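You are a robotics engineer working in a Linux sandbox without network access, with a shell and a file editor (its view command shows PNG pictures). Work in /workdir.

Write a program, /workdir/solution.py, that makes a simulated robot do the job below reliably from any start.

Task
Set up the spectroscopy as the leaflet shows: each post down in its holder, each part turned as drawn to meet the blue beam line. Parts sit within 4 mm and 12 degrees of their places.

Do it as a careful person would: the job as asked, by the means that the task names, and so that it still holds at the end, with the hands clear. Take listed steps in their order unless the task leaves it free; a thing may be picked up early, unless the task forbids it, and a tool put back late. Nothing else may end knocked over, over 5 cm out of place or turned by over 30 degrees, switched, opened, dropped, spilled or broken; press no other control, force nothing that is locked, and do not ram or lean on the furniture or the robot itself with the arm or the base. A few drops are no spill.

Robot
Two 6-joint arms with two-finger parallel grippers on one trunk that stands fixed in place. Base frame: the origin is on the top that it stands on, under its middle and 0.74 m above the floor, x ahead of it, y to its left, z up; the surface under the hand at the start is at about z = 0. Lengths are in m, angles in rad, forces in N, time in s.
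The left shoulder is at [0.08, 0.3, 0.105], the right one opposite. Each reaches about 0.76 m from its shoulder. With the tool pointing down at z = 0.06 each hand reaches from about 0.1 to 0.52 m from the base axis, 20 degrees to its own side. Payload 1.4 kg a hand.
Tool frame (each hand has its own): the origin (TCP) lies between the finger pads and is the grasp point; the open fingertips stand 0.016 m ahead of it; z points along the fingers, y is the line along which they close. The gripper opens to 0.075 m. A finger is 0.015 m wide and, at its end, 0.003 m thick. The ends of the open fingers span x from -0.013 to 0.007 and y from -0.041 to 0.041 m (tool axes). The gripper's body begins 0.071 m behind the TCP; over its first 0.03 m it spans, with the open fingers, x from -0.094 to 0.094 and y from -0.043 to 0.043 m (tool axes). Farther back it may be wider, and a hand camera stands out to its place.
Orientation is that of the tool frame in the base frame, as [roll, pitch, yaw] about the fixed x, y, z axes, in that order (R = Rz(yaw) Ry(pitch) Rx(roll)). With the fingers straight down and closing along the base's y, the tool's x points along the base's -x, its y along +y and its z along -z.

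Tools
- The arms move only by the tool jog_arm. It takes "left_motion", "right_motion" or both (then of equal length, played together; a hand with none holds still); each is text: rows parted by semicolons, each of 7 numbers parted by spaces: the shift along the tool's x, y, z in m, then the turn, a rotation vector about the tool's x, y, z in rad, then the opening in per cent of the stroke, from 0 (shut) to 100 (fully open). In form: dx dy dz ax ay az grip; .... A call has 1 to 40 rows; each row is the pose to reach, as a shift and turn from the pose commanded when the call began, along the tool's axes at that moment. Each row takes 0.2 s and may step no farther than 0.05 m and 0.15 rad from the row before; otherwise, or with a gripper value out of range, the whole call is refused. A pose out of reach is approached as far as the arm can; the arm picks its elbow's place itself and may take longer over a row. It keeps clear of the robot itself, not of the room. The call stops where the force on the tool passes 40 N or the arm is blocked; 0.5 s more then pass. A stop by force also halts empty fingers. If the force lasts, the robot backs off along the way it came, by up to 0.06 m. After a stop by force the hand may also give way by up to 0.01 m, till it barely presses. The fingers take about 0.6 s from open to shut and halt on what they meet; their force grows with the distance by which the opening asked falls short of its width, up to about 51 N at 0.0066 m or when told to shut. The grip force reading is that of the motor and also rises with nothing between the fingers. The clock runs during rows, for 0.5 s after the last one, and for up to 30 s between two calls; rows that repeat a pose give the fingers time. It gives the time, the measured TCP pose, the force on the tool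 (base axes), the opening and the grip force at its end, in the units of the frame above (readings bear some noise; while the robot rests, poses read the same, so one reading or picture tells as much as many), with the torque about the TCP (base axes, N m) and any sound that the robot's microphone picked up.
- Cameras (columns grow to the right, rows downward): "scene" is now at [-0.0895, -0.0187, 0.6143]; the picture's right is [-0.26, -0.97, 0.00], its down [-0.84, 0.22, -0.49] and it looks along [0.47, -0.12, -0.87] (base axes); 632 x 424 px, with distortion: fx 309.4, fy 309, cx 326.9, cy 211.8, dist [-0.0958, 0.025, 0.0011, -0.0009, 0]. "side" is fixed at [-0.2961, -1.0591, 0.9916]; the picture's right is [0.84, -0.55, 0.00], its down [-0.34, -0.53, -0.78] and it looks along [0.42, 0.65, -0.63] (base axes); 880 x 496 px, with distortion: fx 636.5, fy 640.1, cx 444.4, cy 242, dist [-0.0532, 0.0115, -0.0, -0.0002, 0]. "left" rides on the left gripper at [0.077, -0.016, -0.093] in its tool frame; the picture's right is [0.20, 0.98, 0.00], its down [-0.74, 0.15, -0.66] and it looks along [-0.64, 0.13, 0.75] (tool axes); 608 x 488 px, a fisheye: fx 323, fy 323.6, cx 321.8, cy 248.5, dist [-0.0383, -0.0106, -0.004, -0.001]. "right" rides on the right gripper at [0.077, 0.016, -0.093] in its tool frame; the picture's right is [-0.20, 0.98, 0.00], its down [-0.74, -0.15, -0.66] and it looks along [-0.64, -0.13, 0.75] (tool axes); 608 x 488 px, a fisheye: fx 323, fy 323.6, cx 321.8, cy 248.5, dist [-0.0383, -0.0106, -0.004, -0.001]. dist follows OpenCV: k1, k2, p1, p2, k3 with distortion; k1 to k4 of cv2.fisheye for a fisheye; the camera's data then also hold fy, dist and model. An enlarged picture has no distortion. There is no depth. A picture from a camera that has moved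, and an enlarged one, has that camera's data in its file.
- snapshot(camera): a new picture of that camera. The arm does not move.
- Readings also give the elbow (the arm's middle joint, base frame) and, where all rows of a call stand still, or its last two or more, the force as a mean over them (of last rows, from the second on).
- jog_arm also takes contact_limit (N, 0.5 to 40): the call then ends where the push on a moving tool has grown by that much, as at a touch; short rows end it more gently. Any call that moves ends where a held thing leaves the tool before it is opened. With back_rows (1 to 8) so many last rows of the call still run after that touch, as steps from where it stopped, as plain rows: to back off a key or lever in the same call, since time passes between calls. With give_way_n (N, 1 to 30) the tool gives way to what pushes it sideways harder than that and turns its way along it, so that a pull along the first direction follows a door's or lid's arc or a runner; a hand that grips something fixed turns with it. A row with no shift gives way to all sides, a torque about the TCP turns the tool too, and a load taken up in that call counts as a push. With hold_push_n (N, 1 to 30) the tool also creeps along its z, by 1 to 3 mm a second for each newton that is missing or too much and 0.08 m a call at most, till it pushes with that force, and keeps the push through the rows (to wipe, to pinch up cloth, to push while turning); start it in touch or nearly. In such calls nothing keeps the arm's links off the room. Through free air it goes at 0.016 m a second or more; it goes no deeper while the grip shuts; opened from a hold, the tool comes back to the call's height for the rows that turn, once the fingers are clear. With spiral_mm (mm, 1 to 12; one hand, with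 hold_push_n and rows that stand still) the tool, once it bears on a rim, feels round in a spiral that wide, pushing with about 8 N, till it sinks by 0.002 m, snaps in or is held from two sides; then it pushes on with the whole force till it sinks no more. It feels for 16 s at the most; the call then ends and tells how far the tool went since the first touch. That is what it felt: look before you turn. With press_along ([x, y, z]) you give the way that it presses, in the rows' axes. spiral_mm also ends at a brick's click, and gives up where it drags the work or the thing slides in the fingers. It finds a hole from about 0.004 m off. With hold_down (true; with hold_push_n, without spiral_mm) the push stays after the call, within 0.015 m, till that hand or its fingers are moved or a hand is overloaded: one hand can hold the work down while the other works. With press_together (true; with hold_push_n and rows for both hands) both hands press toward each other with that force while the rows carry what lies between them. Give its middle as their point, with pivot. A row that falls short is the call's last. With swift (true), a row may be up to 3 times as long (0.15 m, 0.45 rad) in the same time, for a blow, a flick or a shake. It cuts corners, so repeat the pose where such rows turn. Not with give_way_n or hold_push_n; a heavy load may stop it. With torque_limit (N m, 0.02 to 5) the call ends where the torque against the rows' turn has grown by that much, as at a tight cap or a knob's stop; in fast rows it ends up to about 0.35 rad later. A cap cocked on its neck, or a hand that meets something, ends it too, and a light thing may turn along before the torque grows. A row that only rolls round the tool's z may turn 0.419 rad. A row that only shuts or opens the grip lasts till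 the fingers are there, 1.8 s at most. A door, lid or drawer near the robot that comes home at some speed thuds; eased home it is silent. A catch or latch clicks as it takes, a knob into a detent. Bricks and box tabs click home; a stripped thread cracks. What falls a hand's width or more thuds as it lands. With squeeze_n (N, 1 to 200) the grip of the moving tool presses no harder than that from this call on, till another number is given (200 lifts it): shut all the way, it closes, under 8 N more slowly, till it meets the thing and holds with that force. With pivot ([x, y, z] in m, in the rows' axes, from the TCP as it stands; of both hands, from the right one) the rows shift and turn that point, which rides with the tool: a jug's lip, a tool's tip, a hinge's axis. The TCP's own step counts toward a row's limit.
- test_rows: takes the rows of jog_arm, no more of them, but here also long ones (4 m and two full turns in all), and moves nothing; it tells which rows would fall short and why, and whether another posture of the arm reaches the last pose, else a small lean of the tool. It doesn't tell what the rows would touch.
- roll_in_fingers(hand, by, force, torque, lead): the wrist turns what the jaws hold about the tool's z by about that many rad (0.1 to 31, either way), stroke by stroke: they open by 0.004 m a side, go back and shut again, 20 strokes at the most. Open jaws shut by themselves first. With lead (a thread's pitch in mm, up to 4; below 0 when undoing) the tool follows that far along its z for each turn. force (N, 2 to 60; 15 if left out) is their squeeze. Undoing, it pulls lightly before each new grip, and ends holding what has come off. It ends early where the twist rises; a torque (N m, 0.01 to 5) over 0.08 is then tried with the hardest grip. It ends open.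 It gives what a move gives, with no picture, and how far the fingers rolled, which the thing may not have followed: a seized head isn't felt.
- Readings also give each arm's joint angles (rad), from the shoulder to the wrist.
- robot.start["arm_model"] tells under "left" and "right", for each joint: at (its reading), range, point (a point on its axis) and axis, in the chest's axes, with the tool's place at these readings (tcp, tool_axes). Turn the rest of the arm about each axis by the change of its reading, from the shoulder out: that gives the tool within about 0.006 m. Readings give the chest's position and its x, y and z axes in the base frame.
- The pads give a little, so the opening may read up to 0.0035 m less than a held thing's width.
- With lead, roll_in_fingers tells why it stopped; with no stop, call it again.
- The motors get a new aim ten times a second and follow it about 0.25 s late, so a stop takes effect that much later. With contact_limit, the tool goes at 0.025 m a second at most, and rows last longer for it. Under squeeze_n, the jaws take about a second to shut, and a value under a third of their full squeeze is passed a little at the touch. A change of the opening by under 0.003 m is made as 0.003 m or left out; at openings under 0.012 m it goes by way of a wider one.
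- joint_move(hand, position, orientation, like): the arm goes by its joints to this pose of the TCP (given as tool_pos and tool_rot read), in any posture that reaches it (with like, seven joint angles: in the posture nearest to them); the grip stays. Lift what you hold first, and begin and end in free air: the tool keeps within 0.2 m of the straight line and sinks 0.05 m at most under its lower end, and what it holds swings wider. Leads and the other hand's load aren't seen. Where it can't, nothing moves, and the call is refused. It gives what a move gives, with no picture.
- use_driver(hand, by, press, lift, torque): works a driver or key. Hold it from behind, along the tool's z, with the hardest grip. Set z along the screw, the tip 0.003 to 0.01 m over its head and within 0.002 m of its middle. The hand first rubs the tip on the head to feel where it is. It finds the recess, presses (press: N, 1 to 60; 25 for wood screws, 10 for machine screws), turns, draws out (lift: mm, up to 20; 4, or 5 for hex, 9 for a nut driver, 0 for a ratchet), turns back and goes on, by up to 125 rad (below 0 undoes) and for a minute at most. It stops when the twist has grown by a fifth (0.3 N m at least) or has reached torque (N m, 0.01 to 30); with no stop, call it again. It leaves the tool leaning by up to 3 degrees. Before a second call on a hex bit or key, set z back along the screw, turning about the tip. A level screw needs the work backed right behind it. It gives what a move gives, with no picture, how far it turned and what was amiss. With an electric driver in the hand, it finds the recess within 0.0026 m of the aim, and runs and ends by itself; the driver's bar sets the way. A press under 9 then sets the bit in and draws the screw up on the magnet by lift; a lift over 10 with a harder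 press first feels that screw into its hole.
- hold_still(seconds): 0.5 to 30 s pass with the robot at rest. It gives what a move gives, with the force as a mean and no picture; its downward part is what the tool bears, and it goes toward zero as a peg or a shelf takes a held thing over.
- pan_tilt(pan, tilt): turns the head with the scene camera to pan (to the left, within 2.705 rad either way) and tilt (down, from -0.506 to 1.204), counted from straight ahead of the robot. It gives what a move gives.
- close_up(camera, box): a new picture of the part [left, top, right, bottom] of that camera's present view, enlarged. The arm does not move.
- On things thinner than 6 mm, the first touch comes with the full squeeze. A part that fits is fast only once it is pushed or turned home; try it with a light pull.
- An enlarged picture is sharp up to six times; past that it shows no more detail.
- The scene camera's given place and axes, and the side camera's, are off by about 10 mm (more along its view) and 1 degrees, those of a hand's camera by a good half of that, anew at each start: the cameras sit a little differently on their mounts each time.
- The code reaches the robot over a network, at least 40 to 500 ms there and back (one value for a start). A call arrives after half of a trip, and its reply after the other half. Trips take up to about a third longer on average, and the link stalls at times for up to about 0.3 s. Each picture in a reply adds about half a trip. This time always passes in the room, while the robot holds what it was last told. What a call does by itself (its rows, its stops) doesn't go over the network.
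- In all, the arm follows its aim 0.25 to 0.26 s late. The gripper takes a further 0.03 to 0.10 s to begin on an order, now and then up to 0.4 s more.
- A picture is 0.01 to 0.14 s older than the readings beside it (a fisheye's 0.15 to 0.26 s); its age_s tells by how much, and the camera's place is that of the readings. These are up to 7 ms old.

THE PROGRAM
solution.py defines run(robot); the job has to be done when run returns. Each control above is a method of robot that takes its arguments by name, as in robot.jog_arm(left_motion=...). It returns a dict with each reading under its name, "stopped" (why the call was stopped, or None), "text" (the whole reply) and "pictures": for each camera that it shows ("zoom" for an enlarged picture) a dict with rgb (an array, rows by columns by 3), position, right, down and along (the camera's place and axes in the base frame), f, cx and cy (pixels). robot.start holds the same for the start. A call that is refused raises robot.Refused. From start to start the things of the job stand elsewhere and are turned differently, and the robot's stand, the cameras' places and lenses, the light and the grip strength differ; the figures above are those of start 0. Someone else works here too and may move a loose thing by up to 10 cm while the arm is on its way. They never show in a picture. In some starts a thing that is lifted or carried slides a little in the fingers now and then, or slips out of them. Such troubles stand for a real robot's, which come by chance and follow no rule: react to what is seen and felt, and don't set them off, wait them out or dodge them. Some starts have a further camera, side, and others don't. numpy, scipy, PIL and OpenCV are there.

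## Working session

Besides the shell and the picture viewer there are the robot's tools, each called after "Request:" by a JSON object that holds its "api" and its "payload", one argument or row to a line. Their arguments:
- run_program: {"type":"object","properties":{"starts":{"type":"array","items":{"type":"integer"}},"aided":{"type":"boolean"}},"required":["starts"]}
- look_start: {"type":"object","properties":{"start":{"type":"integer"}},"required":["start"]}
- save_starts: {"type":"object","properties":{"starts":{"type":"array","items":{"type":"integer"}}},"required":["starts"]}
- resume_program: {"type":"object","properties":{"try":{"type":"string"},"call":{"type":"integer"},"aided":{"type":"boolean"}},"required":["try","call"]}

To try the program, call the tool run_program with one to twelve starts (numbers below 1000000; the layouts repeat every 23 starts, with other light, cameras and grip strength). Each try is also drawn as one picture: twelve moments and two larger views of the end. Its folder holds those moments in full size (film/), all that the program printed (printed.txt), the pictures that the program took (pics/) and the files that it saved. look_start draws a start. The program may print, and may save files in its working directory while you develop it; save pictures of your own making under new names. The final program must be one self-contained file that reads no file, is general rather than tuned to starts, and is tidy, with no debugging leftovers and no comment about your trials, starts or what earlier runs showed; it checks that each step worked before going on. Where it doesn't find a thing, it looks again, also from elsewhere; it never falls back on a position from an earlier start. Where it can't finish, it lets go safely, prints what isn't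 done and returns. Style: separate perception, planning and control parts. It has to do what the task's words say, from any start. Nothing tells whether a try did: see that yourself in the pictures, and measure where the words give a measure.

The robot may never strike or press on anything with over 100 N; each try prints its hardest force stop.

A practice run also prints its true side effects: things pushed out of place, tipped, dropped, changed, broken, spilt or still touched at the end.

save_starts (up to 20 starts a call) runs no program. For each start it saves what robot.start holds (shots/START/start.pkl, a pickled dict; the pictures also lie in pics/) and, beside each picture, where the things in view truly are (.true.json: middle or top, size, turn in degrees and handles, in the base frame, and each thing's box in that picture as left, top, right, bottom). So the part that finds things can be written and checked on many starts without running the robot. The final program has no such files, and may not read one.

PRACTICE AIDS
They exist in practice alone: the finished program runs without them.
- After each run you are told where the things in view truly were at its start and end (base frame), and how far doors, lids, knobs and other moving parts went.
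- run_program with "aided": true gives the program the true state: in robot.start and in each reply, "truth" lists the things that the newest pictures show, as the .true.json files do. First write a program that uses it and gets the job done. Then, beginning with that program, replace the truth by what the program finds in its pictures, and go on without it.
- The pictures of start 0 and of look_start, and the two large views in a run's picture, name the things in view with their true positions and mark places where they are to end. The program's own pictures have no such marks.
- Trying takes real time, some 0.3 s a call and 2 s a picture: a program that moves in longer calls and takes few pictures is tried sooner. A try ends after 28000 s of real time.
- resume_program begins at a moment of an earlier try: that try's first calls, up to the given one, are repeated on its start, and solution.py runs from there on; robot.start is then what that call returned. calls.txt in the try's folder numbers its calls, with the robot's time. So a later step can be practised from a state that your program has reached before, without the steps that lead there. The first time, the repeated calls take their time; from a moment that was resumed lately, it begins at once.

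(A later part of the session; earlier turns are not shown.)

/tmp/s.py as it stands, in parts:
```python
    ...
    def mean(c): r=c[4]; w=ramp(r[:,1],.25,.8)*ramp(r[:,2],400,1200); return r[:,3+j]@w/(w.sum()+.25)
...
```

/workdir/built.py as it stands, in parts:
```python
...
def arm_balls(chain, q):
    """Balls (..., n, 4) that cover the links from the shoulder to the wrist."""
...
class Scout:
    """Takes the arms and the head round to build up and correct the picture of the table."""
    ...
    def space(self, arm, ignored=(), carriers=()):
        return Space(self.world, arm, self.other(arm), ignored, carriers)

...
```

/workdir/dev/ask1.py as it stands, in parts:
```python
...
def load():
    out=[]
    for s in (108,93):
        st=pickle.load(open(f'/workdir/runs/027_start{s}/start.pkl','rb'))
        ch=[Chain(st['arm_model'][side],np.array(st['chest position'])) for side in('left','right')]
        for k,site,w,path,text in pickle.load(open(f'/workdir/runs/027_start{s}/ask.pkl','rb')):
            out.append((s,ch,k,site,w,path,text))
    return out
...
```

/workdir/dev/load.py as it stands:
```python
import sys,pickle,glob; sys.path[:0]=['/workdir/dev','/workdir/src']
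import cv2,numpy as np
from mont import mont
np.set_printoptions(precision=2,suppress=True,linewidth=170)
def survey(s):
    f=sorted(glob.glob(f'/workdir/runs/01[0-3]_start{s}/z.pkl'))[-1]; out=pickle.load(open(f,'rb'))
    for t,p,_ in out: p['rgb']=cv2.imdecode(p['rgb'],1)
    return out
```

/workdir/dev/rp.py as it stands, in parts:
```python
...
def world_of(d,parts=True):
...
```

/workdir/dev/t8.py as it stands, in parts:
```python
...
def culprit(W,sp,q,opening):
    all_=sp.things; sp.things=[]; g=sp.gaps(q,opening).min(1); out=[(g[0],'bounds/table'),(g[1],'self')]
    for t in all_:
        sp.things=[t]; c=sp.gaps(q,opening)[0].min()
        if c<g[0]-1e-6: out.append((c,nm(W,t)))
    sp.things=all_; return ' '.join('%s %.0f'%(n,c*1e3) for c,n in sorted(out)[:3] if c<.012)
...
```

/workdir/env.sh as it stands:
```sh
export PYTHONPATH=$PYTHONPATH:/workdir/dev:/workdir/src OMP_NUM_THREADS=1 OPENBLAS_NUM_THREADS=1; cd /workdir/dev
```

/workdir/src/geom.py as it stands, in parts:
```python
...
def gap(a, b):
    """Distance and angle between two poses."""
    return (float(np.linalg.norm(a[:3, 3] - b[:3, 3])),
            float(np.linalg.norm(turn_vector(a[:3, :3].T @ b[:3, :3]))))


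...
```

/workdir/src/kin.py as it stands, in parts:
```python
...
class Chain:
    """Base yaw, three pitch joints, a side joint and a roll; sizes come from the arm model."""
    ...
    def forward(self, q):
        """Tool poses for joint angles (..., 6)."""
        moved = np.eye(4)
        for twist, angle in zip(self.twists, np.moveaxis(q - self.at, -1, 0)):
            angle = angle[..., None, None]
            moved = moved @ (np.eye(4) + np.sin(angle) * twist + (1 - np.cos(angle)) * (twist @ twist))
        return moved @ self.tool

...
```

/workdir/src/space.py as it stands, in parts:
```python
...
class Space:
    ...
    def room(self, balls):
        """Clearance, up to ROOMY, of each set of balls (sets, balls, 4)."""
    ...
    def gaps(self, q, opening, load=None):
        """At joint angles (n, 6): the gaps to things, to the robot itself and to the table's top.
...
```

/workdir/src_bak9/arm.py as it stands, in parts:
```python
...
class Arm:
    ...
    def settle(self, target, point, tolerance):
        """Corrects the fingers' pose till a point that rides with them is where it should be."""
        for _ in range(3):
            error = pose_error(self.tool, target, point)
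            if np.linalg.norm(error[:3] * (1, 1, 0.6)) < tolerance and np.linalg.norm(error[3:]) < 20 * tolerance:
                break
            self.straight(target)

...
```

```bash
cd /workdir; . ./env.sh; cat vm.py; cat rp.py; sed -n 149,160p ../runs/030_start116/log.txt | cut -c1-200; ls ../runs/030_start116 | head -30; ls ../runs/030_start116/pics | wc -l
```

```text
"""python vm.py run:n run:n ... crops from several runs"""
from vw import *
import os
ims=[]
for a in sys.argv[1:]:
    r,ns=a.split(':')
    for n in map(int,ns.split(',')):
        v,t,e=loadv(r,n); ims.append(crop(v,[(KINDS[k].shape,w) for k,w in t],size=int(os.environ.get('SIZE',320)),pad=float(os.environ.get('PAD',1.4)),gain=float(os.environ.get('GAIN',1.3)),text='%s %d'%(r[-7:],n)))
mont(ims,'/workdir/pics/a.png',min(4,len(ims)))
"""replay of saved surveys"""
from load import *
from goals import *
import time,os,json
from truth import truth
OLD=[0.0]
def unpack(p):
    v=View.__new__(View); v.__dict__.update(p); v.rgb=cv2.imdecode(p['rgb'],1); v.open,v.openings=np.full(v.rgb.shape[:2],255,np.uint8),0; v.pose=shifted(v.pose,-Z*OLD[0]); return v
def sp(x): return [unpack(v) for v in x[0]],[b if not isinstance(b,tuple) else Thing(FINGERS[b[0]],shifted(b[1],-Z*OLD[0]),halo=1.2*MM) for b in x[1]]
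def folder(L):
    c=[f for f in glob.glob('/workdir/runs/0*_start*/standpoints.pkl') if int(f.split('start')[1].split('/')[0])%23==L]
    return os.path.dirname(sorted(c)[-1]) if c else None
def world_of(d,parts=True):
    w=pickle.load(open(d+'/world0.pkl','rb')); W=World([np.array([.06,.3,0]),np.array([.06,-.3,0])]); L=int(d.split('start')[1])%23
    class R: start=pickle.load(open(d+'/start.pkl' if os.path.exists(d+'/start.pkl') else f'/workdir/shots/{L}/start.pkl','rb'))
    R.start['pictures']=pickle.load(open(f'/workdir/shots/{L}/start.pkl','rb'))['pictures']
    arms=[Arm(R,h) for h in('left','right')]; W=World([a.chain.base for a in arms])
    for a,(e,c) in zip(arms,w['models']): a.model.errors,a.model.camera=e,c; a.q=a.aim=PARK.copy()
    W.put_board(w['board']); W.stands=[Thing(STANDS[i],p) for i,p in w['stands']]; W.leaflet=[Thing(LEAFLET,p) for p in w['leaflet']]
    if parts: W.parts=[Thing(KINDS[n].shape,p,KINDS[n]) for n,p in w['parts']]; W.trodden=[p.centre[:2] for p in W.parts]
    return arms,W
def standpoints(d): OLD[0]=.002*(int(d.split('/')[-1][:3])<24); return [sp(x) for x in pickle.load(open(d+'/standpoints.pkl','rb'))]
def extras(d): return [(a,p,[sp(x) for x in xs]) for a,p,xs in pickle.load(open(d+'/extra.pkl','rb'))] if os.path.exists(d+'/extra.pkl') else []
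def kind_of(o): n=o['name']; return 'stand' if 'stand' in n or 'rest' in n else 'cube table' if 'table' in n else n.split()[-1]
def compare(W,L):
    T=[o for o in truth(L) if kind_of(o) in KINDS or kind_of(o)=='stand']; out=[]; mine=[(p.kind.name,p.centre) for p in W.parts]+[('stand',s.centre) for s in W.stands]
    for n,c in mine:
        o=min([o for o in T if kind_of(o)==n],key=lambda o:np.linalg.norm(c-o['centre']),default=None)
        if o is not None and np.linalg.norm(c-o['centre'])<.02: T.remove(o)
        else: out.append('EXTRA %s %s'%(n,np.round(c*1e3)))
    return out+['MISSED %s %s'%(o['name'],np.round(np.array(o['centre'])*1e3)) for o in T]+['no leaflet']*(not W.leaflet)
if __name__=='__main__':
    import resource
    for L in map(int,sys.argv[1:]):
        d=folder(L); t=time.process_time(); arms,W=world_of(d); print(L,d[-11:],'was',compare(W,L)); W.parts=[]; S=standpoints(d)
        find_fixtures(W,S[0][0],S[0][1][0]); find_missing(W,S[:1],S[:1],0,W.area)
        H=[h for th in (0,1) for h in find_missing(W,S[:1],S[:13],th,W.area)]; print('   hints',[(p.kind.name,round(float(s),2),np.round(p.centre*1e3).tolist()) for s,p in sorted(H,key=lambda h:-h[0]) if p.kind in dict(missing_kinds(W))][:3])
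        print('   now',compare(W,L),'%.0fs'%(time.process_time()-t),resource.getrusage(0).ru_maxrss//1024,'MB',flush=True)
[ 299  290] PLAN cradle 3.5 L w36/52/52 lean 14/15 goal
[ 300  292]    mv l 2 d 0.0 err [-0.8  1.5  3.7] [ 0.2 -0.7  0.3] F [-0.6 -0.9 -1.1] w 52.0   
[ 303  298]    mv r 22 d 439.4 err [-4.6 -0.   1.7] [ 0.8 -0.6  0.5] F [-0.5  1.2  2. ] w 55.5   
[ 306  305]    mv l 25 d 381.1 err [ 2.5  2.2 -1.7] [-0.1  0.1 -0.4] F [ 0.5 -0.1 -0.6] w 52.0   
[ 307  305]   registered [ 0.2 -1.   0.5] 2
[ 309  305]   update cradle 0.05 sight 1.00 [-4.6  0.9 -0.2] [ 0.1 -0.  -0.1] at [152.9 451.3  35.4] v010_cradle
[ 309  305] PRINT the cradle is not where it was
[ 312  312]    mv l 18 d 382.5 err [-0.5 -2.3 -2.4] [0.1 0.2 0.2] F [-0.3  2.  -3. ] w 52.0   
[ 333  312]   cand cradle 0 0.25 0.19 w0.8 [532.6 167.4  35.4]
[ 333  312]   cand cradle 0 0.22 0.19 w1.0 [188.5  13.9  55.8]
[ 333  312]   cand cradle 0 0.15 0.15 w0.9 [524.  197.   37.6]
[ 341  312]   cand cradle 1 0.54 0.41 w0.8 [259.8 465.   35.4]
calls.txt
film
film.png
log.txt
moves.pkl
pics
printed.txt
solution.py
standpoints.pkl
start.pkl
v001_mirror.pkl
v002_mirror.pkl
v003_held.pkl
v004_held.pkl
v005_held.pkl
v006_mirror.pkl
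v007_mirror.pkl
v008_mirror.pkl
v009_mirror.pkl
v010_cradle.pkl
v011_cubetable.pkl
v012_cubetable.pkl
v013_held.pkl
v014_held.pkl
v015_held.pkl
v016_cubetable.pkl
v017_mirror.pkl
v018_mirror.pkl
v019_held.pkl
v020_held.pkl
746
```

```bash
cd /workdir; . ./env.sh; sed -n 739,762p ../runs/030_start130/log.txt | cut -c1-200; python vm.py 030_start130:109,110,111
```

```text
[1092 1168] PLAN collimator 5.6 L w11/27/27 lean 29/30 goal
[1095 1175]    mv l 30 d 475.6 err [ 0.7 -0.6 -1.7] [-0.3 -0.  -0.1] F [ 0.4  1.4 -0.1] w 27.4   
[1095 1176]    mv l 1 d 0.0 err [ 1.  -1.7 -1.8] [-0.3 -0.  -0.1] F [-5.6 -2.1 -2.5] w 27.4   
[1096 1176]   registered [ 0.7  0.4 -2.1] 1
[1096 1176]   update collimator 0.58 sight 0.96 [0. 0. 0.] [ 0.1 -0.2  0.3] at [625.5 371.6  45.5] v109_collimator
[1097 1179]    mv l 9 d 15.0 err [-1.1 -0.4 -1.4] [-0.3  0.4  0.2] F [-5.6 -1.7 -1.8] w 27.4   
[1098 1181]    mv l 8 d 1.8 err [-0.3  0.2  4.3] [ 0.1 -0.3 -0.2] F [-3.  -1.4 -1.2] w 27.4   
[1099 1181]   registered [ 0.  -1.8 -0.9] 1
[1099 1181]   update collimator 0.60 sight 0.95 [0. 0. 0.] [ 0.  -0.2  0.1] at [625.5 371.6  45.5] v110_collimator
[1101 1185]    mv l 15 d 40.3 err [ 2.1 -0.1  1.1] [ 0.1 -0.2 -0.1] F [-6.2 -3.2 -1.6] w 27.4   
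[1103 1187]    mv l 9 d 2.3 err [-1.5  0.9 -5.7] [-0.2  0.2  0.4] F [4.7 3.1 0.9] w 27.4   
[1104 1190]    mv l 10 d 6.0 err [-0.  -0.1 -1.2] [ 0.1  0.3 -0.1] F [1.2 0.5 0.1] w 27.4   
[1104 1191]    mv l 2 d 0.0 err [ 0.7  1.1 -3.9] [0.1 0.1 0.1] F [-3.4 -0.8 -1.3] w 0.0   
[1105 1192]    mv l 1 d 0.0 err [ 0.8  1.1 -3.8] [0.1 0.1 0.1] F [-2.3 -1.  -1.4] w 0.0   
[1105 1192]  closed collimator width 0.0 of 11.8 [0.  0.1 0.9] [ 0.1  0.1 -0.1]
[1105 1193]    mv l 2 d 0.0 err [ 1.2  1.5 -5. ] [0.  0.2 0.1] F [3.6 1.9 1.2] w 28.1   
[1107 1196]    mv l 14 d 33.9 err [ 0.5 -0.2 -0. ] [ 0.1 -0.1 -0. ] F [1.9 0.7 0.5] w 28.1   
[1107 1196] PRINT the fingers did not close on the collimator as they should
[1107 1196] PLAN collimator 7.7 L w11/27/27 lean 29/30 goal
[1108 1199]    mv l 9 d 16.3 err [ 0.6 -0.2 -8.2] [-0.2  0.8  0.1] F [-3.2 -1.4 -1.5] w 28.1   
[1110 1199]   update collimator 0.01 sight 0.97 [ 0.1  4.1 -0.2] [-2.4 -1.6  0.7] at [625.6 375.7  45.3] v111_collimator
[1110 1199] PRINT the collimator is not where it was
[1113 1207]    mv l 30 d 324.0 err [-5.2 -0.9  4.3] [ 0.2 -0.9 -0.1] F [0.7 0.4 2. ] w 28.1   
[1114 1209]    mv l 9 d 105.2 err [-7.3 -0.1  3.7] [ 0.4 -1.1  0.2] F [ 0.4 -1.6  1.3] w 28.1   
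```

View /workdir/pics/a.png

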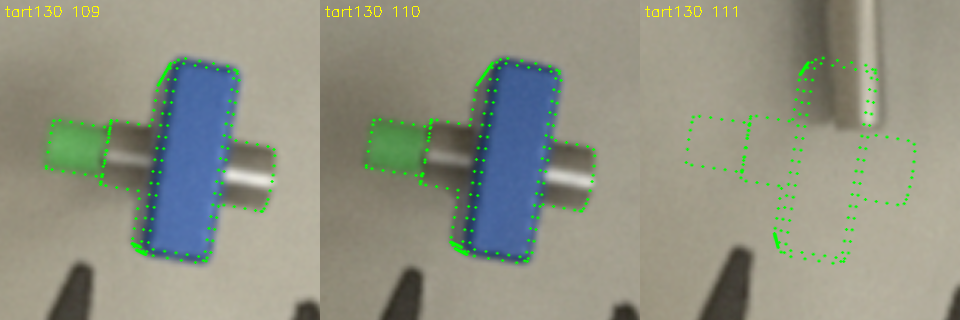

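```bash
cd /workdir; . ./env.sh; cat ../src/kin.py | sed -n 1,71p; cat > t11.py <<'EOF'
from rp import *
np.set_printoptions(precision=1,suppress=True,linewidth=200)
R=[]
for d in sorted(glob.glob('/workdir/runs/0[23][0-5]_start*')):
    if not os.path.exists(d+'/moves.pkl') or int(d.split('/')[-1][:3])<24: continue
    st=pickle.load(open(d+'/start.pkl','rb')) if os.path.exists(d+'/start.pkl') else None
    if st is None: continue
    ch={s:Chain(st['arm_model'][s],np.array(st['chest position'])) for s in('left','right')}
    rows=[]
    for side,start,lead,path,leads,q,held,F,w in pickle.load(open(d+'/moves.pkl','rb')):
        if len(path)>=8 and np.all(leads[-1]==0) and not held and np.abs(np.abs(leads[-7]/TRAIL)-2.2).max()<.01:
            T=ch[side].forward(path[-1]); e=(ch[side].forward(q)-T)[:3,3]; r=np.linalg.norm((T[:3,3]-ch[side].base)[:2]); dist=gap(T,ch[side].forward(start))[0]
            rows.append((r,dist,*e*1e3,*(q-path[-1])*1e3,*np.sign(leads[-7]),path[-1][1]-start[1]))
    rows=np.array(rows); R.append(rows)
    print(d[-12:],len(rows),' '.join('r<%.2f n%d z %.1f+-%.1f'%(b,m.sum(),rows[m,4].mean(),rows[m,4].std()) for a,b in((0,.3),(.3,.42),(.42,.5),(.5,.7)) if (m:=(rows[:,0]>a)&(rows[:,0]<b)).sum()>2))
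R=np.concatenate(R); np.save('/tmp/settle.npy',R)
for a,b in((0,.3),(.3,.42),(.42,.5),(.5,.55),(.55,.7)):
  for lo,hi in((0,.008),(.008,1)):
    m=(R[:,0]>a)&(R[:,0]<b)&(R[:,1]>lo)&(R[:,1]<hi); print(a,b,lo,m.sum(),'mean',R[m,2:11].mean(0),'sd',R[m,2:11].std(0))
EOF
python t11.py
```

```text
from geom import *
#--
# ======================================================================
# Kinematics of one arm
# ======================================================================

class Chain:
    """Base yaw, three pitch joints, a side joint and a roll; sizes come from the arm model."""

    def __init__(self, model, chest):
        used = [i for i, axis in enumerate(model["axis"]) if np.any(axis)]
        self.used = used
        self.at = np.array(model["at"], float)[used]
        self.limits = np.array(model["range"], float)[used]
        self.points = np.array(model["point"], float)[used] + chest
        self.axes = unit(np.array(model["axis"], float)[used])
        left, _, right = np.linalg.svd(np.array(model["tool_axes"], float).T)
        self.tool = pose(np.array(model["tcp"]) + chest, left @ right)
        self.sense = float(np.sign(self.axes[0, 2]))
        self.base = self.points[0] * (1, 1, 0)
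        p, roll_axis = self.points, self.tool[:3, 2]
        wrist = p[5] + roll_axis * np.dot(p[4] - p[5], roll_axis)
        self.shoulder = np.array([np.linalg.norm((p[1] - p[0])[:2]), p[1, 2]])
        self.lengths = [np.linalg.norm(b - a) for a, b in ((p[1], p[2]), (p[2], p[3]), (p[3], wrist))]
        self.crank = angle_between(p[2] - p[1], p[3] - p[2]) - self.at[2]
        self.wrist_in_tool = apply(inverse(self.tool), wrist)
        self.twists = np.zeros((6, 4, 4))
        self.twists[:, :3, :3] = np.cross(np.eye(3), self.axes[:, None])
        self.twists[:, :3, 3] = np.cross(self.points, self.axes)

    def forward(self, q):
        """Tool poses for joint angles (..., 6)."""
        moved = np.eye(4)
        for twist, angle in zip(self.twists, np.moveaxis(q - self.at, -1, 0)):
            angle = angle[..., None, None]
            moved = moved @ (np.eye(4) + np.sin(angle) * twist + (1 - np.cos(angle)) * (twist @ twist))
        return moved @ self.tool

    def solve(self, tools, offsets=0.0):
        """Joint angles for tool poses (..., 4, 4), and how far they stay inside their ranges."""
        tools = np.asarray(tools)
        along, across = tools[..., :3, 2], tools[..., :3, 0]
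        wrist = tools[..., :3, 3] + tools[..., :3, :3] @ self.wrist_in_tool - self.base
        azimuth = np.arctan2(wrist[..., 1], wrist[..., 0])
        out = np.stack([np.cos(azimuth), np.sin(azimuth), 0 * azimuth], -1)
        normal = np.cross(Z, out)
        side = np.arcsin(np.clip((along * normal).sum(-1), -1, 1))
        pitch = np.arctan2((along * out).sum(-1), along[..., 2]) % (2 * np.pi)
        upper, fore, last = self.lengths
        r = np.hypot(wrist[..., 0], wrist[..., 1]) - last * np.sin(pitch) - self.shoulder[0]
        z = wrist[..., 2] - last * np.cos(pitch) - self.shoulder[1]
        cosine = (r * r + z * z - upper ** 2 - fore ** 2) / (2 * upper * fore)
        bend = np.arccos(np.clip(cosine, -1, 1))
        lift = np.arctan2(r, z) - np.arctan2(fore * np.sin(bend), upper + fore * np.cos(bend))
        unrolled = np.cos(pitch)[..., None] * out - np.sin(pitch)[..., None] * Z
        roll = np.arctan2((np.cross(unrolled, across) * along).sum(-1), (unrolled * across).sum(-1))
        q = np.stack([self.sense * azimuth, lift, bend - self.crank, pitch - lift - bend + self.crank,
                      np.pi / 2 - self.sense * side, self.sense * roll], -1) - offsets
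        margin = np.minimum(q - self.limits[:, 0], self.limits[:, 1] - q).min(-1)
        margin = np.minimum(margin, 2 * np.hypot(wrist[..., 0], wrist[..., 1]) - 0.07)
        return q, np.minimum(margin, np.where(cosine < 1, bend - 0.25, 0.75 - cosine))

    def skeleton(self, q):
        """Shoulder, elbow, wrist joint and wrist centre for joint angles (..., 6)."""
        azimuth = self.sense * q[..., 0]
        out = np.stack([np.cos(azimuth), np.sin(azimuth), 0 * azimuth], -1)
        points = [self.base + self.shoulder[0] * out + self.shoulder[1] * Z]
        slopes = (q[..., 1], q[..., 1] + q[..., 2] + self.crank, q[..., 1:4].sum(-1))
        for length, slope in zip(self.lengths, slopes):
            points.append(points[-1] + length * (np.sin(slope)[..., None] * out + np.cos(slope)[..., None] * Z))
        return np.stack(points, -2)
/024_start82 98 r<0.30 n27 z 0.7+-1.7 r<0.42 n34 z 0.4+-2.0 r<0.50 n17 z -0.8+-2.9 r<0.70 n20 z -0.3+-2.7
/024_start83 144 r<0.30 n62 z 0.3+-2.0 r<0.42 n36 z 0.2+-2.7 r<0.50 n35 z -0.0+-3.4 r<0.70 n11 z 1.9+-3.2
/024_start84 114 r<0.30 n52 z 0.4+-1.2 r<0.42 n28 z 0.7+-1.7 r<0.50 n30 z -0.6+-1.5 r<0.70 n4 z 3.1+-6.0
/024_start85 117 r<0.30 n59 z 0.2+-6.0 r<0.42 n22 z -0.0+-2.3 r<0.50 n25 z 0.6+-2.3 r<0.70 n11 z -0.4+-2.1
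/024_start86 108 r<0.30 n62 z 0.3+-1.2 r<0.42 n23 z -0.1+-1.9 r<0.50 n7 z -0.5+-3.1 r<0.70 n16 z 0.3+-2.3
/024_start87 210 r<0.30 n98 z 1.1+-6.0 r<0.42 n70 z -0.7+-6.5 r<0.50 n28 z -0.4+-2.5 r<0.70 n14 z 0.2+-1.7
/024_start88 87 r<0.30 n38 z 0.6+-1.0 r<0.42 n32 z 0.5+-1.7 r<0.50 n17 z 0.2+-2.8
/024_start89 170 r<0.30 n59 z 0.1+-1.2 r<0.42 n45 z 0.3+-2.4 r<0.50 n38 z -0.4+-1.7 r<0.70 n28 z 0.2+-2.8
025_start103 103 r<0.30 n37 z 0.1+-1.1 r<0.42 n50 z 0.8+-2.5 r<0.50 n15 z -0.1+-1.9
025_start107 188 r<0.30 n71 z 0.3+-1.3 r<0.42 n44 z 0.4+-1.7 r<0.50 n56 z -0.0+-2.2 r<0.70 n17 z -0.3+-3.7
025_start108 195 r<0.30 n113 z 0.1+-1.0 r<0.42 n33 z 0.5+-1.8 r<0.50 n30 z 0.3+-2.4 r<0.70 n19 z -0.4+-2.7
025_start110 117 r<0.30 n31 z 0.2+-1.1 r<0.42 n46 z 0.4+-2.0 r<0.50 n23 z 0.1+-2.3 r<0.70 n17 z -0.7+-2.2
025_start112 106 r<0.30 n34 z 0.4+-1.1 r<0.42 n38 z 0.7+-2.1 r<0.50 n23 z -0.4+-2.2 r<0.70 n11 z 0.5+-2.3
025_start117 103 r<0.30 n35 z 0.3+-1.3 r<0.42 n32 z 0.2+-1.8 r<0.50 n33 z -0.4+-1.9 r<0.70 n3 z 0.9+-1.3
025_start137 116 r<0.30 n24 z 0.6+-1.9 r<0.42 n50 z 0.3+-1.5 r<0.50 n29 z 0.2+-2.9 r<0.70 n13 z 0.2+-1.2
/025_start93 128 r<0.30 n54 z 0.3+-0.9 r<0.42 n32 z 0.4+-1.8 r<0.50 n31 z -0.4+-2.6 r<0.70 n11 z 1.1+-9.5
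030_start113 156 r<0.30 n85 z 0.2+-1.0 r<0.42 n42 z 0.2+-2.2 r<0.50 n22 z 0.6+-2.6 r<0.70 n7 z -0.5+-3.3
030_start115 309 r<0.30 n172 z 0.1+-1.0 r<0.42 n78 z 0.1+-1.8 r<0.50 n42 z -0.6+-1.9 r<0.70 n17 z 0.3+-2.0
030_start116 243 r<0.30 n87 z -0.0+-1.2 r<0.42 n104 z 0.3+-1.7 r<0.50 n40 z -0.1+-2.9 r<0.70 n12 z -1.4+-5.0
030_start119 143 r<0.30 n46 z 0.1+-1.1 r<0.42 n45 z 0.2+-2.1 r<0.50 n27 z 0.8+-4.1 r<0.70 n25 z -0.8+-3.4
030_start130 215 r<0.30 n77 z 0.3+-1.6 r<0.42 n51 z 0.1+-1.9 r<0.50 n64 z -0.5+-2.1 r<0.70 n23 z -0.8+-4.1
030_start131 133 r<0.30 n68 z 0.2+-1.3 r<0.42 n27 z 0.2+-2.2 r<0.50 n24 z 0.3+-2.6 r<0.70 n14 z 0.0+-2.7
030_start133 132 r<0.30 n40 z -0.0+-1.2 r<0.42 n48 z 0.5+-1.8 r<0.50 n21 z 0.2+-2.1 r<0.70 n23 z -0.9+-2.5
030_start140 134 r<0.30 n56 z 0.2+-1.1 r<0.42 n43 z 0.4+-1.9 r<0.50 n32 z -0.3+-2.2 r<0.70 n3 z -0.3+-1.6
0 0.3 0 265 mean [ 0.1 -0.  -0.1  0.  -0.2  0.5 -0.7  0.1 -0.1] sd [0.7 0.6 0.8 2.9 3.5 2.9 3.  2.5 3.8]
0 0.3 0.008 1222 mean [ 0.3 -0.   0.4 -0.1  0.6 -1.3  0.4 -0.6 -0.7] sd [ 2.9  1.3  2.5  9.3  9.3  7.8 11.7 12.1  5.6]
0.3 0.42 0 196 mean [ 0.  -0.  -0.1 -0.   0.2  0.2 -0.   0.   0.1] sd [0.8 0.7 1.  1.8 3.1 4.3 3.9 2.2 3.1]
0.3 0.42 0.008 857 mean [ 0.2 -0.   0.4  0.1 -0.2 -0.4 -0.8  0.1 -0.4] sd [ 1.5  1.1  2.8  3.2  5.   9.4 10.8  6.6  4.1]
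0.42 0.5 0 217 mean [-0.  -0.  -0.1  0.2  0.8 -0.8  0.3  0.1  0.2] sd [0.9 0.9 1.9 1.6 3.2 7.2 5.4 2.1 2.6]
0.42 0.5 0.008 492 mean [ 0.1  0.  -0.1  0.1  0.6 -0.  -0.4 -0.  -0.4] sd [ 1.5  1.3  2.7  2.9  6.4 10.   7.1  4.3  3.4]
0.5 0.55 0 81 mean [-0.1  0.  -0.1 -0.1 -0.3  0.9 -0.4  0.1 -0.1] sd [0.9 0.9 2.3 1.7 3.9 8.  6.  2.4 3.3]
0.5 0.55 0.008 133 mean [ 0.   0.1  0.   0.2  0.3 -0.3  0.1  0.3  0.1] sd [ 1.3  1.5  4.1  2.5  7.7 11.1  9.2  3.3  2.8]
0.55 0.7 0 45 mean [ 0.   0.1 -0.2 -0.2  0.6 -0.1 -0.7  0.1 -0.1] sd [ 0.9  1.1  2.8  1.4  3.5 10.2  7.7  2.6  2.5]
0.55 0.7 0.008 61 mean [-0.1 -0.1 -0.4  0.2  0.6  0.   0.3 -0.   0.6] sd [ 1.1  1.1  3.9  1.7  5.8 11.6  7.9  3.4  2.7]
```

```bash
cd /workdir; . ./env.sh; sed -n 100,146p ../runs/030_start115/log.txt | cut -c1-170; cat > t12.py <<'EOF'
from t8 import *
arms,W=world_of('/workdir/runs/030_start115')
S=Scout.__new__(Scout); S.arms,S.world=arms,W
print(W.ends,[(t.centre*1e3).round() for t in W.stands+W.leaflet])
for a in arms:
    sp=S.space(a); print(a.side,sp.gaps(PARK[None],.075).ravel()*1e3,culprit(W,sp,PARK[None],.075),sp.low,sp.high)
EOF
python t12.py
```

```text
[ 224  226]   cand iris 0 0.19 0.07 w3.7 [ 259.9 -363.7   50.7]
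[ 224  226]   cand iris 0 0.15 0.07 w3.3 [ 319.9 -405.6   51.5]
[ 225  226]   cand iris 0 0.14 0.07 w2.0 [-15.3 -84.4  50.4]
[ 226  226]   cand iris 1 0.17 0.11 w3.0 [ 276.2 -400.6   13.4]
[ 227  226]   cand iris 1 0.18 0.12 w2.2 [ 273.6 -451.7   14.8]
[ 227  226]   cand iris 1 0.15 0.11 w2.7 [ 259.8 -408.9    9.8]
[ 232  236]    mv r 23 d 259.5 err [-0.6  0.  -0.5] [-0.1  0.2 -0.1] F [ 0.5  0.6 -0.2] w 75.1   
[ 236  243]    mv r 30 d 50.8 err [-0.   0.7 -2.7] [ 1.   0.5 -0. ] F [-0.6  0.4 -2.6] w 75.1   
[ 238  247]    mv r 15 d 41.4 err [-0.3  0.6  0. ] [ 0.  -0.1 -0.1] F [ 0.  -0.8  0.4] w 75.1   
[ 240  247]   cand iris 0 0.48 0.46 w3.1 [ 136.8 -321.6   50.4]
[ 240  247] world 3 1 []
[ 240  247]      mirror [ 151.4 -460.3   22. ] [1. 0. 0.] 96
[ 240  247]      cube table [212.6 135.8  35. ] [-0. -0.  1.] 59
[ 240  247]      detector [ 576.7 -436.5   52.6] [ 0. -0.  1.] 176
[ 240  247]      waveplate [ 80.4 174.2  48. ] [0. 0. 1.] -23
[ 240  247]      collimator [328.6 288.2  46. ] [-0.  0.  1.] 27
[ 240  247]      jacket [ 478.4 -550.5   15.8] [0. 0. 1.] 121
[ 240  247]      cradle [565.7 134.   35.5] [-0.  0.  1.] 88
[ 240  247]      cube [ 290.6 -529.1   10.2] [0. 0. 1.] 80
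[ 240  247]      mirror [ 360.1 -297.2   22.1] [ 1. -0.  0.] 78
[ 240  247]      mirror [456.7 274.7  22. ] [1. 0. 0.] -176
[ 240  247]      cell [ 355.2 -631.8   12.8] [-0. -0.  1.] 50
[ 240  247]      iris [ 136.7 -320.9   50.5] [-0. -0.  1.] 90
[ 242  247] PLAN early iris, later 18.6, now inf 
[ 242  247] PLAN end mirror 11.8 R w50/66/66 lean 44/45 goal
[ 244  251]    mv r 2 d 0.0 err [0.1 0.1 0. ] [0.1 0.  0.1] F [-0.5 -0.5  0.8] w 67.0   
[ 245  251]    route 176 lack 11.1
[ 245  251] PRINT there is no free path
[ 249  251] PLAN end mirror 15.2 R w44/60/60 lean 0/0 table, R w50/66/66 lean 45/45 goal
[ 252  257]    mv r 2 d 0.0 err [0.2 0.2 0. ] [0.1 0.  0.1] F [-0.2 -0.4  0.3] w 59.9   
[ 254  257]    route 176 lack 4.2
[ 258  265]    mv r 30 d 103.2 err [1.  0.5 3.1] [ 0.8 -0.7 -0.5] F [-0.3  0.6  0. ] w 59.9   
[ 259  268]    mv r 8 d 8.7 err [ 0.8 -0.1  0.3] [ 0.3 -0.2 -0.3] F [ 0.5 -0.9  0.7] w 59.9   
[ 260  268]   registered [-0.9  2.7 -0.2] 2
[ 260  268]   update mirror 0.46 sight 1.00 [-0.  -0.3 -0.1] [0.1 0.1 0.3] at [ 151.4 -460.6   21.9] v001_mirror
[ 262  271]    mv r 8 d 2.9 err [-1.   0.6 -1.3] [-0.   0.3  0.5] F [-0.6  0.8  0.2] w 59.9   
[ 263  273]    mv r 8 d 1.7 err [ 1.1 -0.5  0. ] [-0.1  0.  -0.1] F [ 0.3 -0.9  0.5] w 59.9   
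[ 264  273]   registered [-0.1  0.  -0.1] 2
[ 264  273]   update mirror 0.48 sight 1.00 [-0.  -0.1  0. ] [ 0.1 -0.   0.1] at [ 151.3 -460.7   21.9] v002_mirror
[ 266  277]    mv r 14 d 37.8 err [0.2 0.2 0.9] [-0.1 -0.1 -0.3] F [0.5 0.6 0.1] w 59.9   
[ 267  278]    mv r 2 d 0.0 err [ 0.1 -0.  -0. ] [-0. -0.  0.] F [ 1.1 -1.3  0.6] w 43.5   
[ 268  279]    mv r 1 d 0.0 err [ 0.1 -0.  -0. ] [-0. -0.  0.] F [ 0.4 -1.7  0.3] w 43.5   
[ 268  279]  closed mirror width 43.5 of 44.0 [0.3 0.1 0.9] [-0.1 -0.1 -0.3]
[ 271  282]    mv r 12 d 29.9 err [-1.1  0.  -2.2] [0.2 0.  0.1] F [-1.  -0.2 -0.9] w 43.5   
[ 272  282]   inhand 0.52 0.52 [-0.5 -0.2 -0.1] [ 0.   0.3 -0.3] v003_held
[ 275  282]    route 176 lack 11.1
[ 275  282] PRINT there is no free path
(-0.8, 0.8) [array([375., 133.,  13.]), array([ 407., -420.,   13.]), array([ 290., -427.,    7.]), array([ 588., -156.,  133.])]
left [ 25.   197.39 379.81]  [-0.45 -0.82] [0.66 0.52]
right [  6.85 197.37 394.15] iris 7 [-0.45 -0.82] [0.66 0.52]
```

```bash
cd /workdir; . ./env.sh; cat >> t12.py <<'EOF'
a=arms[1]; sp=S.space(a)
for j2 in(-0.8,0,.5,1.0):
  for j1 in (0,-.15,-.3,-.45):
    q=PARK.copy(); q[0]=j1; q[1]=j2; b=arm_balls(a.chain,q); print(j2,j1,(sp.room(b[:,None])*1e3).round()[:5], (b[0,:3]*1e3).round())
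EOF
python t12.py; python - <<'EOF'
import sys; sys.path[:0]=['/workdir/dev','/workdir/src']
import glob,cv2,numpy as np
fs=sorted(glob.glob('/workdir/runs/030_start116/pics/*'))
print([f.split('/')[-1] for f in fs if f.endswith('png')][60:130])
EOF
```

```text
(-0.8, 0.8) [array([375., 133.,  13.]), array([ 407., -420.,   13.]), array([ 290., -427.,    7.]), array([ 588., -156.,  133.])]
left [ 25.   197.39 379.81]  [-0.45 -0.82] [0.66 0.52]
right [  6.85 197.37 394.15] iris 7 [-0.45 -0.82] [0.66 0.52]
-0.8 0 [ 7. 25. 25. 25. 25.] [  80. -300.  105.]
-0.8 -0.15 [ 7. 25. 25. 25. 25.] [  80. -303.  105.]
-0.8 -0.3 [ 8. 25. 25. 25. 25.] [  79. -306.  105.]
-0.8 -0.45 [ 9. 25. 25. 25. 25.] [  78. -309.  105.]
0 0 [ 7. 24. 25. 25. 25.] [  80. -300.  105.]
0 -0.15 [ 7. 25. 25. 25. 25.] [  80. -303.  105.]
0 -0.3 [ 8. 25. 25. 25. 25.] [  79. -306.  105.]
0 -0.45 [ 9. 25. 25. 25. 25.] [  78. -309.  105.]
0.5 0 [ 7.  8. 25. 25. 25.] [  80. -300.  105.]
0.5 -0.15 [ 7.  9. 25. 25. 25.] [  80. -303.  105.]
0.5 -0.3 [ 8.  9. 25. 25. 25.] [  79. -306.  105.]
0.5 -0.45 [ 9. 11. 25. 25. 25.] [  78. -309.  105.]
1.0 0 [  7. -10.  10.  25.  25.] [  80. -300.  105.]
1.0 -0.15 [  7. -10.  10.  25.  25.] [  80. -303.  105.]
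1.0 -0.3 [ 8. -9. 10. 25. 25.] [  79. -306.  105.]
1.0 -0.45 [ 9. -7. 10. 25. 25.] [  78. -309.  105.]
['1061_zoom.png', '1062_zoom.png', '1063_zoom.png', '1065_scene.png', '1066_zoom.png', '1067_zoom.png', '1068_zoom.png', '1070_scene.png', '1071_zoom.png', '1072_zoom.png', '1073_zoom.png', '1075_scene.png', '1076_zoom.png', '1077_zoom.png', '1078_zoom.png', '1081_left.png', '1085_left.png', '1089_left.png', '1092_left.png', '1095_left.png', '1099_left.png', '109_right.png', '1106_right.png', '1112_right.png', '1119_right.png', '1124_right.png', '1126_right.png', '1136_right.png', '1143_left.png', '1149_left.png', '1161_right.png', '1166_right.png', '1173_right.png', '1178_right.png', '1180_right.png', '1188_right.png', '1197_right.png', '120_right.png', '1210_right.png', '1216_left.png', '1221_left.png', '1229_left.png', '1237_left.png', '1239_left.png', '1247_left.png', '1250_left.png', '1253_left.png', '1256_left.png', '1260_left.png', '1263_left.png', '1267_left.png', '1270_left.png', '1273_left.png', '1276_left.png', '1280_left.png', '1284_left.png', '1287_left.png', '1290_left.png', '1293_left.png', '1296_left.png', '129_right.png', '1301_left.png', '1304_left.png', '1308_left.png', '1311_left.png', '1316_scene.png', '1317_zoom.png', '1318_zoom.png', '1319_zoom.png', '131_right.png']
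```

```bash
cd /workdir; . ./env.sh; grep -n "snapshot" ../runs/030_start116/calls.txt | awk 'NR>38 && NR<75' | cut -c1-120; sed -n 1,135p ../src/parts.py
```

```text
202:202 388.0 s snapshot
207:207 397.5 s snapshot
209:209 401.2 s snapshot
218:218 421.4 s snapshot
226:226 432.0 s snapshot
231:231 438.1 s snapshot
237:237 448.7 s snapshot
244:244 461.0 s snapshot
246:246 465.6 s snapshot
256:256 486.9 s snapshot
261:261 496.0 s snapshot
266:266 502.2 s snapshot
273:273 515.5 s snapshot
278:278 526.2 s snapshot
280:280 530.1 s snapshot
290:290 553.3 s snapshot
297:297 571.1 s snapshot
302:302 577.8 s snapshot
314:314 604.6 s snapshot
319:319 615.7 s snapshot
323:323 626.0 s snapshot
326:326 632.4 s snapshot
329:329 640.8 s snapshot
333:333 649.6 s snapshot
336:336 655.5 s snapshot
340:340 663.7 s snapshot
345:345 667.2 s snapshot
350:350 670.8 s snapshot
355:355 674.9 s snapshot
360:360 678.3 s snapshot
366:366 695.9 s snapshot
370:370 708.0 s snapshot
373:373 716.6 s snapshot
376:376 722.6 s snapshot
379:379 732.5 s snapshot
386:386 747.4 s snapshot
from shape import *
#--
# ======================================================================
# The kit: shapes in mm, with the origin under the middle, z up and the front toward +y
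# ======================================================================

SIGNS = (-1, 1)


def post(length):
    return rod(2, (0, 0), (0, length), 6.35, "steel", (0.8, 0))


def square(half_x, half_y, z):
    return [(-half_x, -half_y, z), (half_x, -half_y, z), (half_x, half_y, z), (-half_x, half_y, z)]


def mirror_shape():
    pieces = [post(53), block((-22, 22), (-6.9, 6.9), (53, 69.2), "red", 2),
              block((5.8, 22), (-6.9, 6.9), (53, 97), "red", 2),
              block((-20.4, 20.4), (11.5, 20.4), (54.6, 95.4), "red", 2),
              rod(1, (0, 75), (20.4, 24.4), 14.1, "black")]
    for s in SIGNS:
        pieces += [rod(1, (14 * s, 75 + 14 * s), (-20.5, 11.5), 2.8, "steel", sides=16),
                   rod(1, (14 * s, 75 + 14 * s), (-30.3, -20.5), 7.2, "steel", sides=16)]
    return Shape(pieces, [outline(circle(1, (0, 75), 24.4, 11.5), Y)])


def cube_table_shape():
    wall = [(x, s * y, z) for s in SIGNS for x, y, z in
            ((16, 14, 65), (16, 14, 70), (15, 15, 65), (15, 15, 70), (10.4, 10.4, 65), (10.4, 10.4, 68.8),
             (11.4, 11.4, 70))]
    floor = [corner for z in (55.4, 65) for corner in square(16, 14, z) + square(14, 16, z)]
    walls = [solid(np.round(np.array(wall) @ turn(Z * k * np.pi / 2), 6), "purple") for k in range(4)]
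    return Shape([post(55.4), solid(floor, "purple")] + walls)


def detector_shape():
    return Shape([post(56.7), block((-18, 18), (-10.8, 10.8), (56.7, 93.8), "green", 1),
                  rod(2, (0, 0), (93.8, 105), 5, "steel", sides=16), rod(1, (0, 75), (10.8, 16.2), 12.2, "steel")],
                 [outline(circle(1, (0, 75), 16.2, 5), Y)])


def collimator_shape():
    return Shape([post(58), block((-17, 17), (-5.9, 5.9), (58, 92), "blue", 1.1),
                  rod(1, (0, 75), (-14, 15.9), 6.1, "steel", sides=16),
                  rod(1, (0, 75), (-24.2, -14), 4.6, "green", sides=16)])


def waveplate_shape():
    return Shape([post(52), block((-8, 8), (-6, 6), (52, 55), "black"), rod(1, (0, 75), (-6, 6), 21, "gold", sides=32),
                  rod(1, (0, 75), (-7.5, 7.5), 18.25, "gold")],
                 [outline(circle(1, (0, 75), 7.5 * s, 9), s * Y) for s in SIGNS])


def iris_shape():
    return Shape([post(56.8), block((-7, 7), (-5, 5), (56.8, 60), "black"),
                  rod(1, (0, 75.2), (-5, 5), 17, "black", sides=32), rod(2, (0, 0), (91, 101), 2, "steel", sides=16)],
                 [outline(circle(1, (0, 75.2), 5 * s, 11), s * Y) for s in SIGNS])


def vees(xs, floor, paint):
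    """The four wedges on which the cell lies."""
    return [solid([(s * x, t * y, floor + z) for x in xs for y, z in ((4.4, 0), (14.3, 10.1), (18.5, 5.9), (12.6, 0))],
                  paint) for s in SIGNS for t in SIGNS]


def cradle_shape():
    ends = [block(sorted((40 * s, 43 * s)), (-18, 18), (60.5, 70.9), "steel") for s in SIGNS]
    return Shape([post(55.9), block((-43, 43), (-18, 18), (55.9, 60.5), "steel")] + ends
                 + vees((27.2, 38.1), 60.5, "steel"))


def jacket_shape():
    walls = [block((-26.5, 26.5), sorted((17.5 * s, 13.4 * s)), (0, 31.5), "orange") for s in SIGNS]
    return Shape([block((-26.5, 26.5), (-17.5, 17.5), (27.2, 31.5), "orange")] + walls,
                 [outline(square(21.5, 13.2, 31.5), Z)])


def cell_shape():
    bands = [rod(0, (0, 12.7), sorted((18.2 * s, 24 * s)), 12.8, "gold") for s in SIGNS]
    return Shape([rod(0, (0, 12.7), (-37.5, 37.5), 12.65, "glass")] + bands)


def cube_shape():
    line = [(9.4 * s + 0.6 * t, -9.4 * s + 0.6 * t, z) for s in SIGNS for t in SIGNS for z in (19.9, 20.2)]
    return Shape([block((-10, 10), (-10, 10), (0, 20), "glass"), solid(line, "black")], spacing=1.2 * MM)


class Kind:
    """A kind of part. Each grip is (point between the pads, closing axis, width, cost)."""

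    def __init__(self, name, shape, paint, fold, grips, squeeze=200, has_post=True, stands=True, rests=None):
        self.name, self.shape, self.paint, self.fold = name, shape, paint, fold
        self.squeeze, self.has_post, self.stands = squeeze, has_post, stands
        self.grips = [(np.array(point) * MM, axis, width * MM, cost) for point, axis, width, cost in grips]
        self.symmetries = [pose(rotation=turn(Z * k * 2 * np.pi / fold)) for k in range(fold)]
        self.usual_rests = rests or [np.eye(3)]
        self.other_rests = []
        for rest in shape.resting_turns() if name != "cell" else [turn(Y * np.pi / 2)]:
            if all(rest[2] @ (other @ twin[:3, :3])[2] < 0.97
                   for other in self.usual_rests + self.other_rests for twin in self.symmetries):
                self.other_rests.append(rest)


def mirror_grips():
    return ([((17, -4.95, 92), Y, 50.7, 0.5), ((-17, -4.95, 58), Y, 50.7, 1.0), ((15, 6.75, 65), Y, 27.3, 0.8),
             ((-14, 15.95, 89), Y, 8.9, 1.5), ((0, 0, 64), X, 44, 0.2), ((0, 17, 88), X, 40.8, 0),
             ((0, 16, 75), X, 40.8, 0.2), ((17.5, 0, 75), Z, 44, 0.8)]
            + [((x, 17, 75), Z, 40.8, 0.8) for x in (-14, 0, 14)])


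def make_kinds():
    by_post = [((0, 0, 43), spin @ X, 12.7, 2.5) for spin in spins(12, np.pi)]
    cell_grips = [((x, 0, 12.7), spin @ Y, 25.4, abs(x) / 10) for x in (0, -21, 21)
                  for spin in (turn(X * roll) for roll in np.arange(-4, 5) * np.pi / 12)]
    cradle_grips = ([((x, 0, 58), turn(X * roll) @ Y, 36, 6 * abs(roll) + abs(x) / 12)
                     for x, roll in ((0, 0), (0, -0.25), (0, 0.25), (-16, 0), (16, 0))]
                    + [((35.1 * s, 12 * t, 72), X, 15.8, 3) for s in SIGNS for t in SIGNS]
                    + [((0, 0, 22), spin @ X, 12.7, 4) for spin in spins(12, np.pi)])
    cube_grips = ([((0, 0, 15.5), axis, 20, 0) for axis in (X, Y)] + [((0, 0, 10), Z, 20, 2)]
                  + [(4.5 * s * np.cross(Z, axis) + Z * z, axis, 20, 1) for axis in (X, Y) for s in SIGNS
                     for z in (5.5, 14.5)])
    jacket_grips = [((0, 0, 24), Y, 35, 0), ((0, 0, 27), X, 53, 1.5), ((0, 0, 8), Y, 35, 2)] + [
        (point, axis, width, 1.5) for s in SIGNS for point, axis, width in
        (((17 * s, 0, 24), Y, 35), ((0, 15.4 * s, 24), X, 53), ((0, 15.4 * s, 8), X, 53))]
    kinds = [
        Kind("mirror", mirror_shape(), "red", 1, mirror_grips() + by_post, stands=False,
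             rests=[turn(-Y * np.pi / 2), np.eye(3), turn(-X * np.pi / 2)]),
        Kind("cradle", cradle_shape(), None, 2, cradle_grips + by_post),
        Kind("cube table", cube_table_shape(), "purple", 4, [((0, 0, 62), axis, 32, 0) for axis in (X, Y)] + by_post),
        Kind("detector", detector_shape(), "green", 1,
             [((0, 0, 82), X, 36, 0), ((0, 0, 72), X, 36, 0.2), ((0, 2.7, 81), Y, 27, 1.5)]
             + [((13 * s, 0, 89), Y, 21.6, 1.2) for s in SIGNS] + by_post),
        Kind("iris", iris_shape(), "black", 2,
```

```bash
cd /workdir; . ./env.sh; python - <<'EOF'
import cv2,numpy as np
ims=[cv2.imread('/workdir/runs/030_start116/pics/%d_left.png'%n) for n in (319,323,326)]
print([None if i is None else i.shape for i in ims])
ims=[cv2.resize(np.clip(i[60:300,200:440].astype(float)*1.3,0,255).astype(np.uint8),(480,480),interpolation=cv2.INTER_CUBIC) for i in ims if i is not None]
cv2.imwrite('/workdir/pics/a.png',np.hstack(ims))
EOF
```

```text
[None, None, None][ WARN:0@0.008] global loadsave.cpp:275 findDecoder imread_('/workdir/runs/030_start116/pics/319_left.png'): can't open/read file: check file path/integrity
[ WARN:0@0.008] global loadsave.cpp:275 findDecoder imread_('/workdir/runs/030_start116/pics/323_left.png'): can't open/read file: check file path/integrity
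[ WARN:0@0.008] global loadsave.cpp:275 findDecoder imread_('/workdir/runs/030_start116/pics/326_left.png'): can't open/read file: check file path/integrity
Traceback (most recent call last):
  File "<stdin>", line 5, in <module>
ValueError: need at least one array to concatenate
```

View /workdir/pics/a.png

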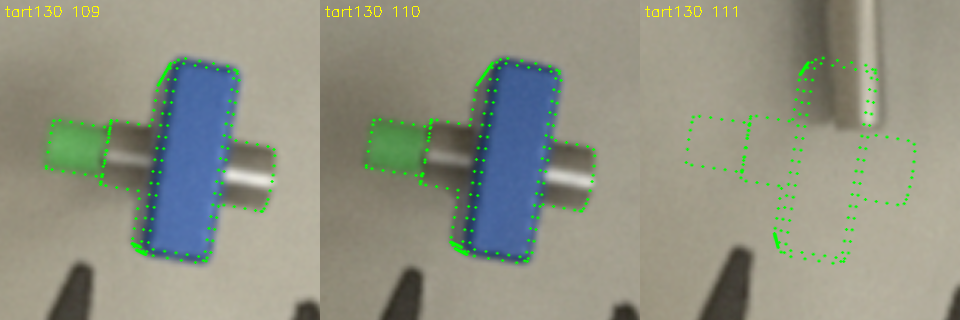

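```bash
cd /workdir; . ./env.sh; ls ../runs/030_start116/pics | grep png | sort -n | awk -F_ '$1>300 && $1<345' | tr '\n' ' '; python - <<'EOF'
import cv2,numpy as np,glob
fs=[f for f in sorted(glob.glob('/workdir/runs/030_start116/pics/*_left.png')) if 312<=int(f.split('/')[-1].split('_')[0])<=340][-6:]
print(fs)
ims=[cv2.imread(f) for f in fs]
ims=[cv2.resize(np.clip(i[60:300,200:440].astype(float)*1.3,0,255).astype(np.uint8),(400,400),interpolation=cv2.INTER_CUBIC) for i in ims if i is not None]
ims+=[ims[0]*0]*(6-len(ims))
cv2.imwrite('/workdir/pics/a.png',np.vstack([np.hstack(ims[:3]),np.hstack(ims[3:6])]))
EOF
```

```text
301_left.png 309_left.png 314_left.png 316_left.png 327_left.png 335_right.png 340_right.png ['/workdir/runs/030_start116/pics/314_left.png', '/workdir/runs/030_start116/pics/316_left.png', '/workdir/runs/030_start116/pics/327_left.png']
```

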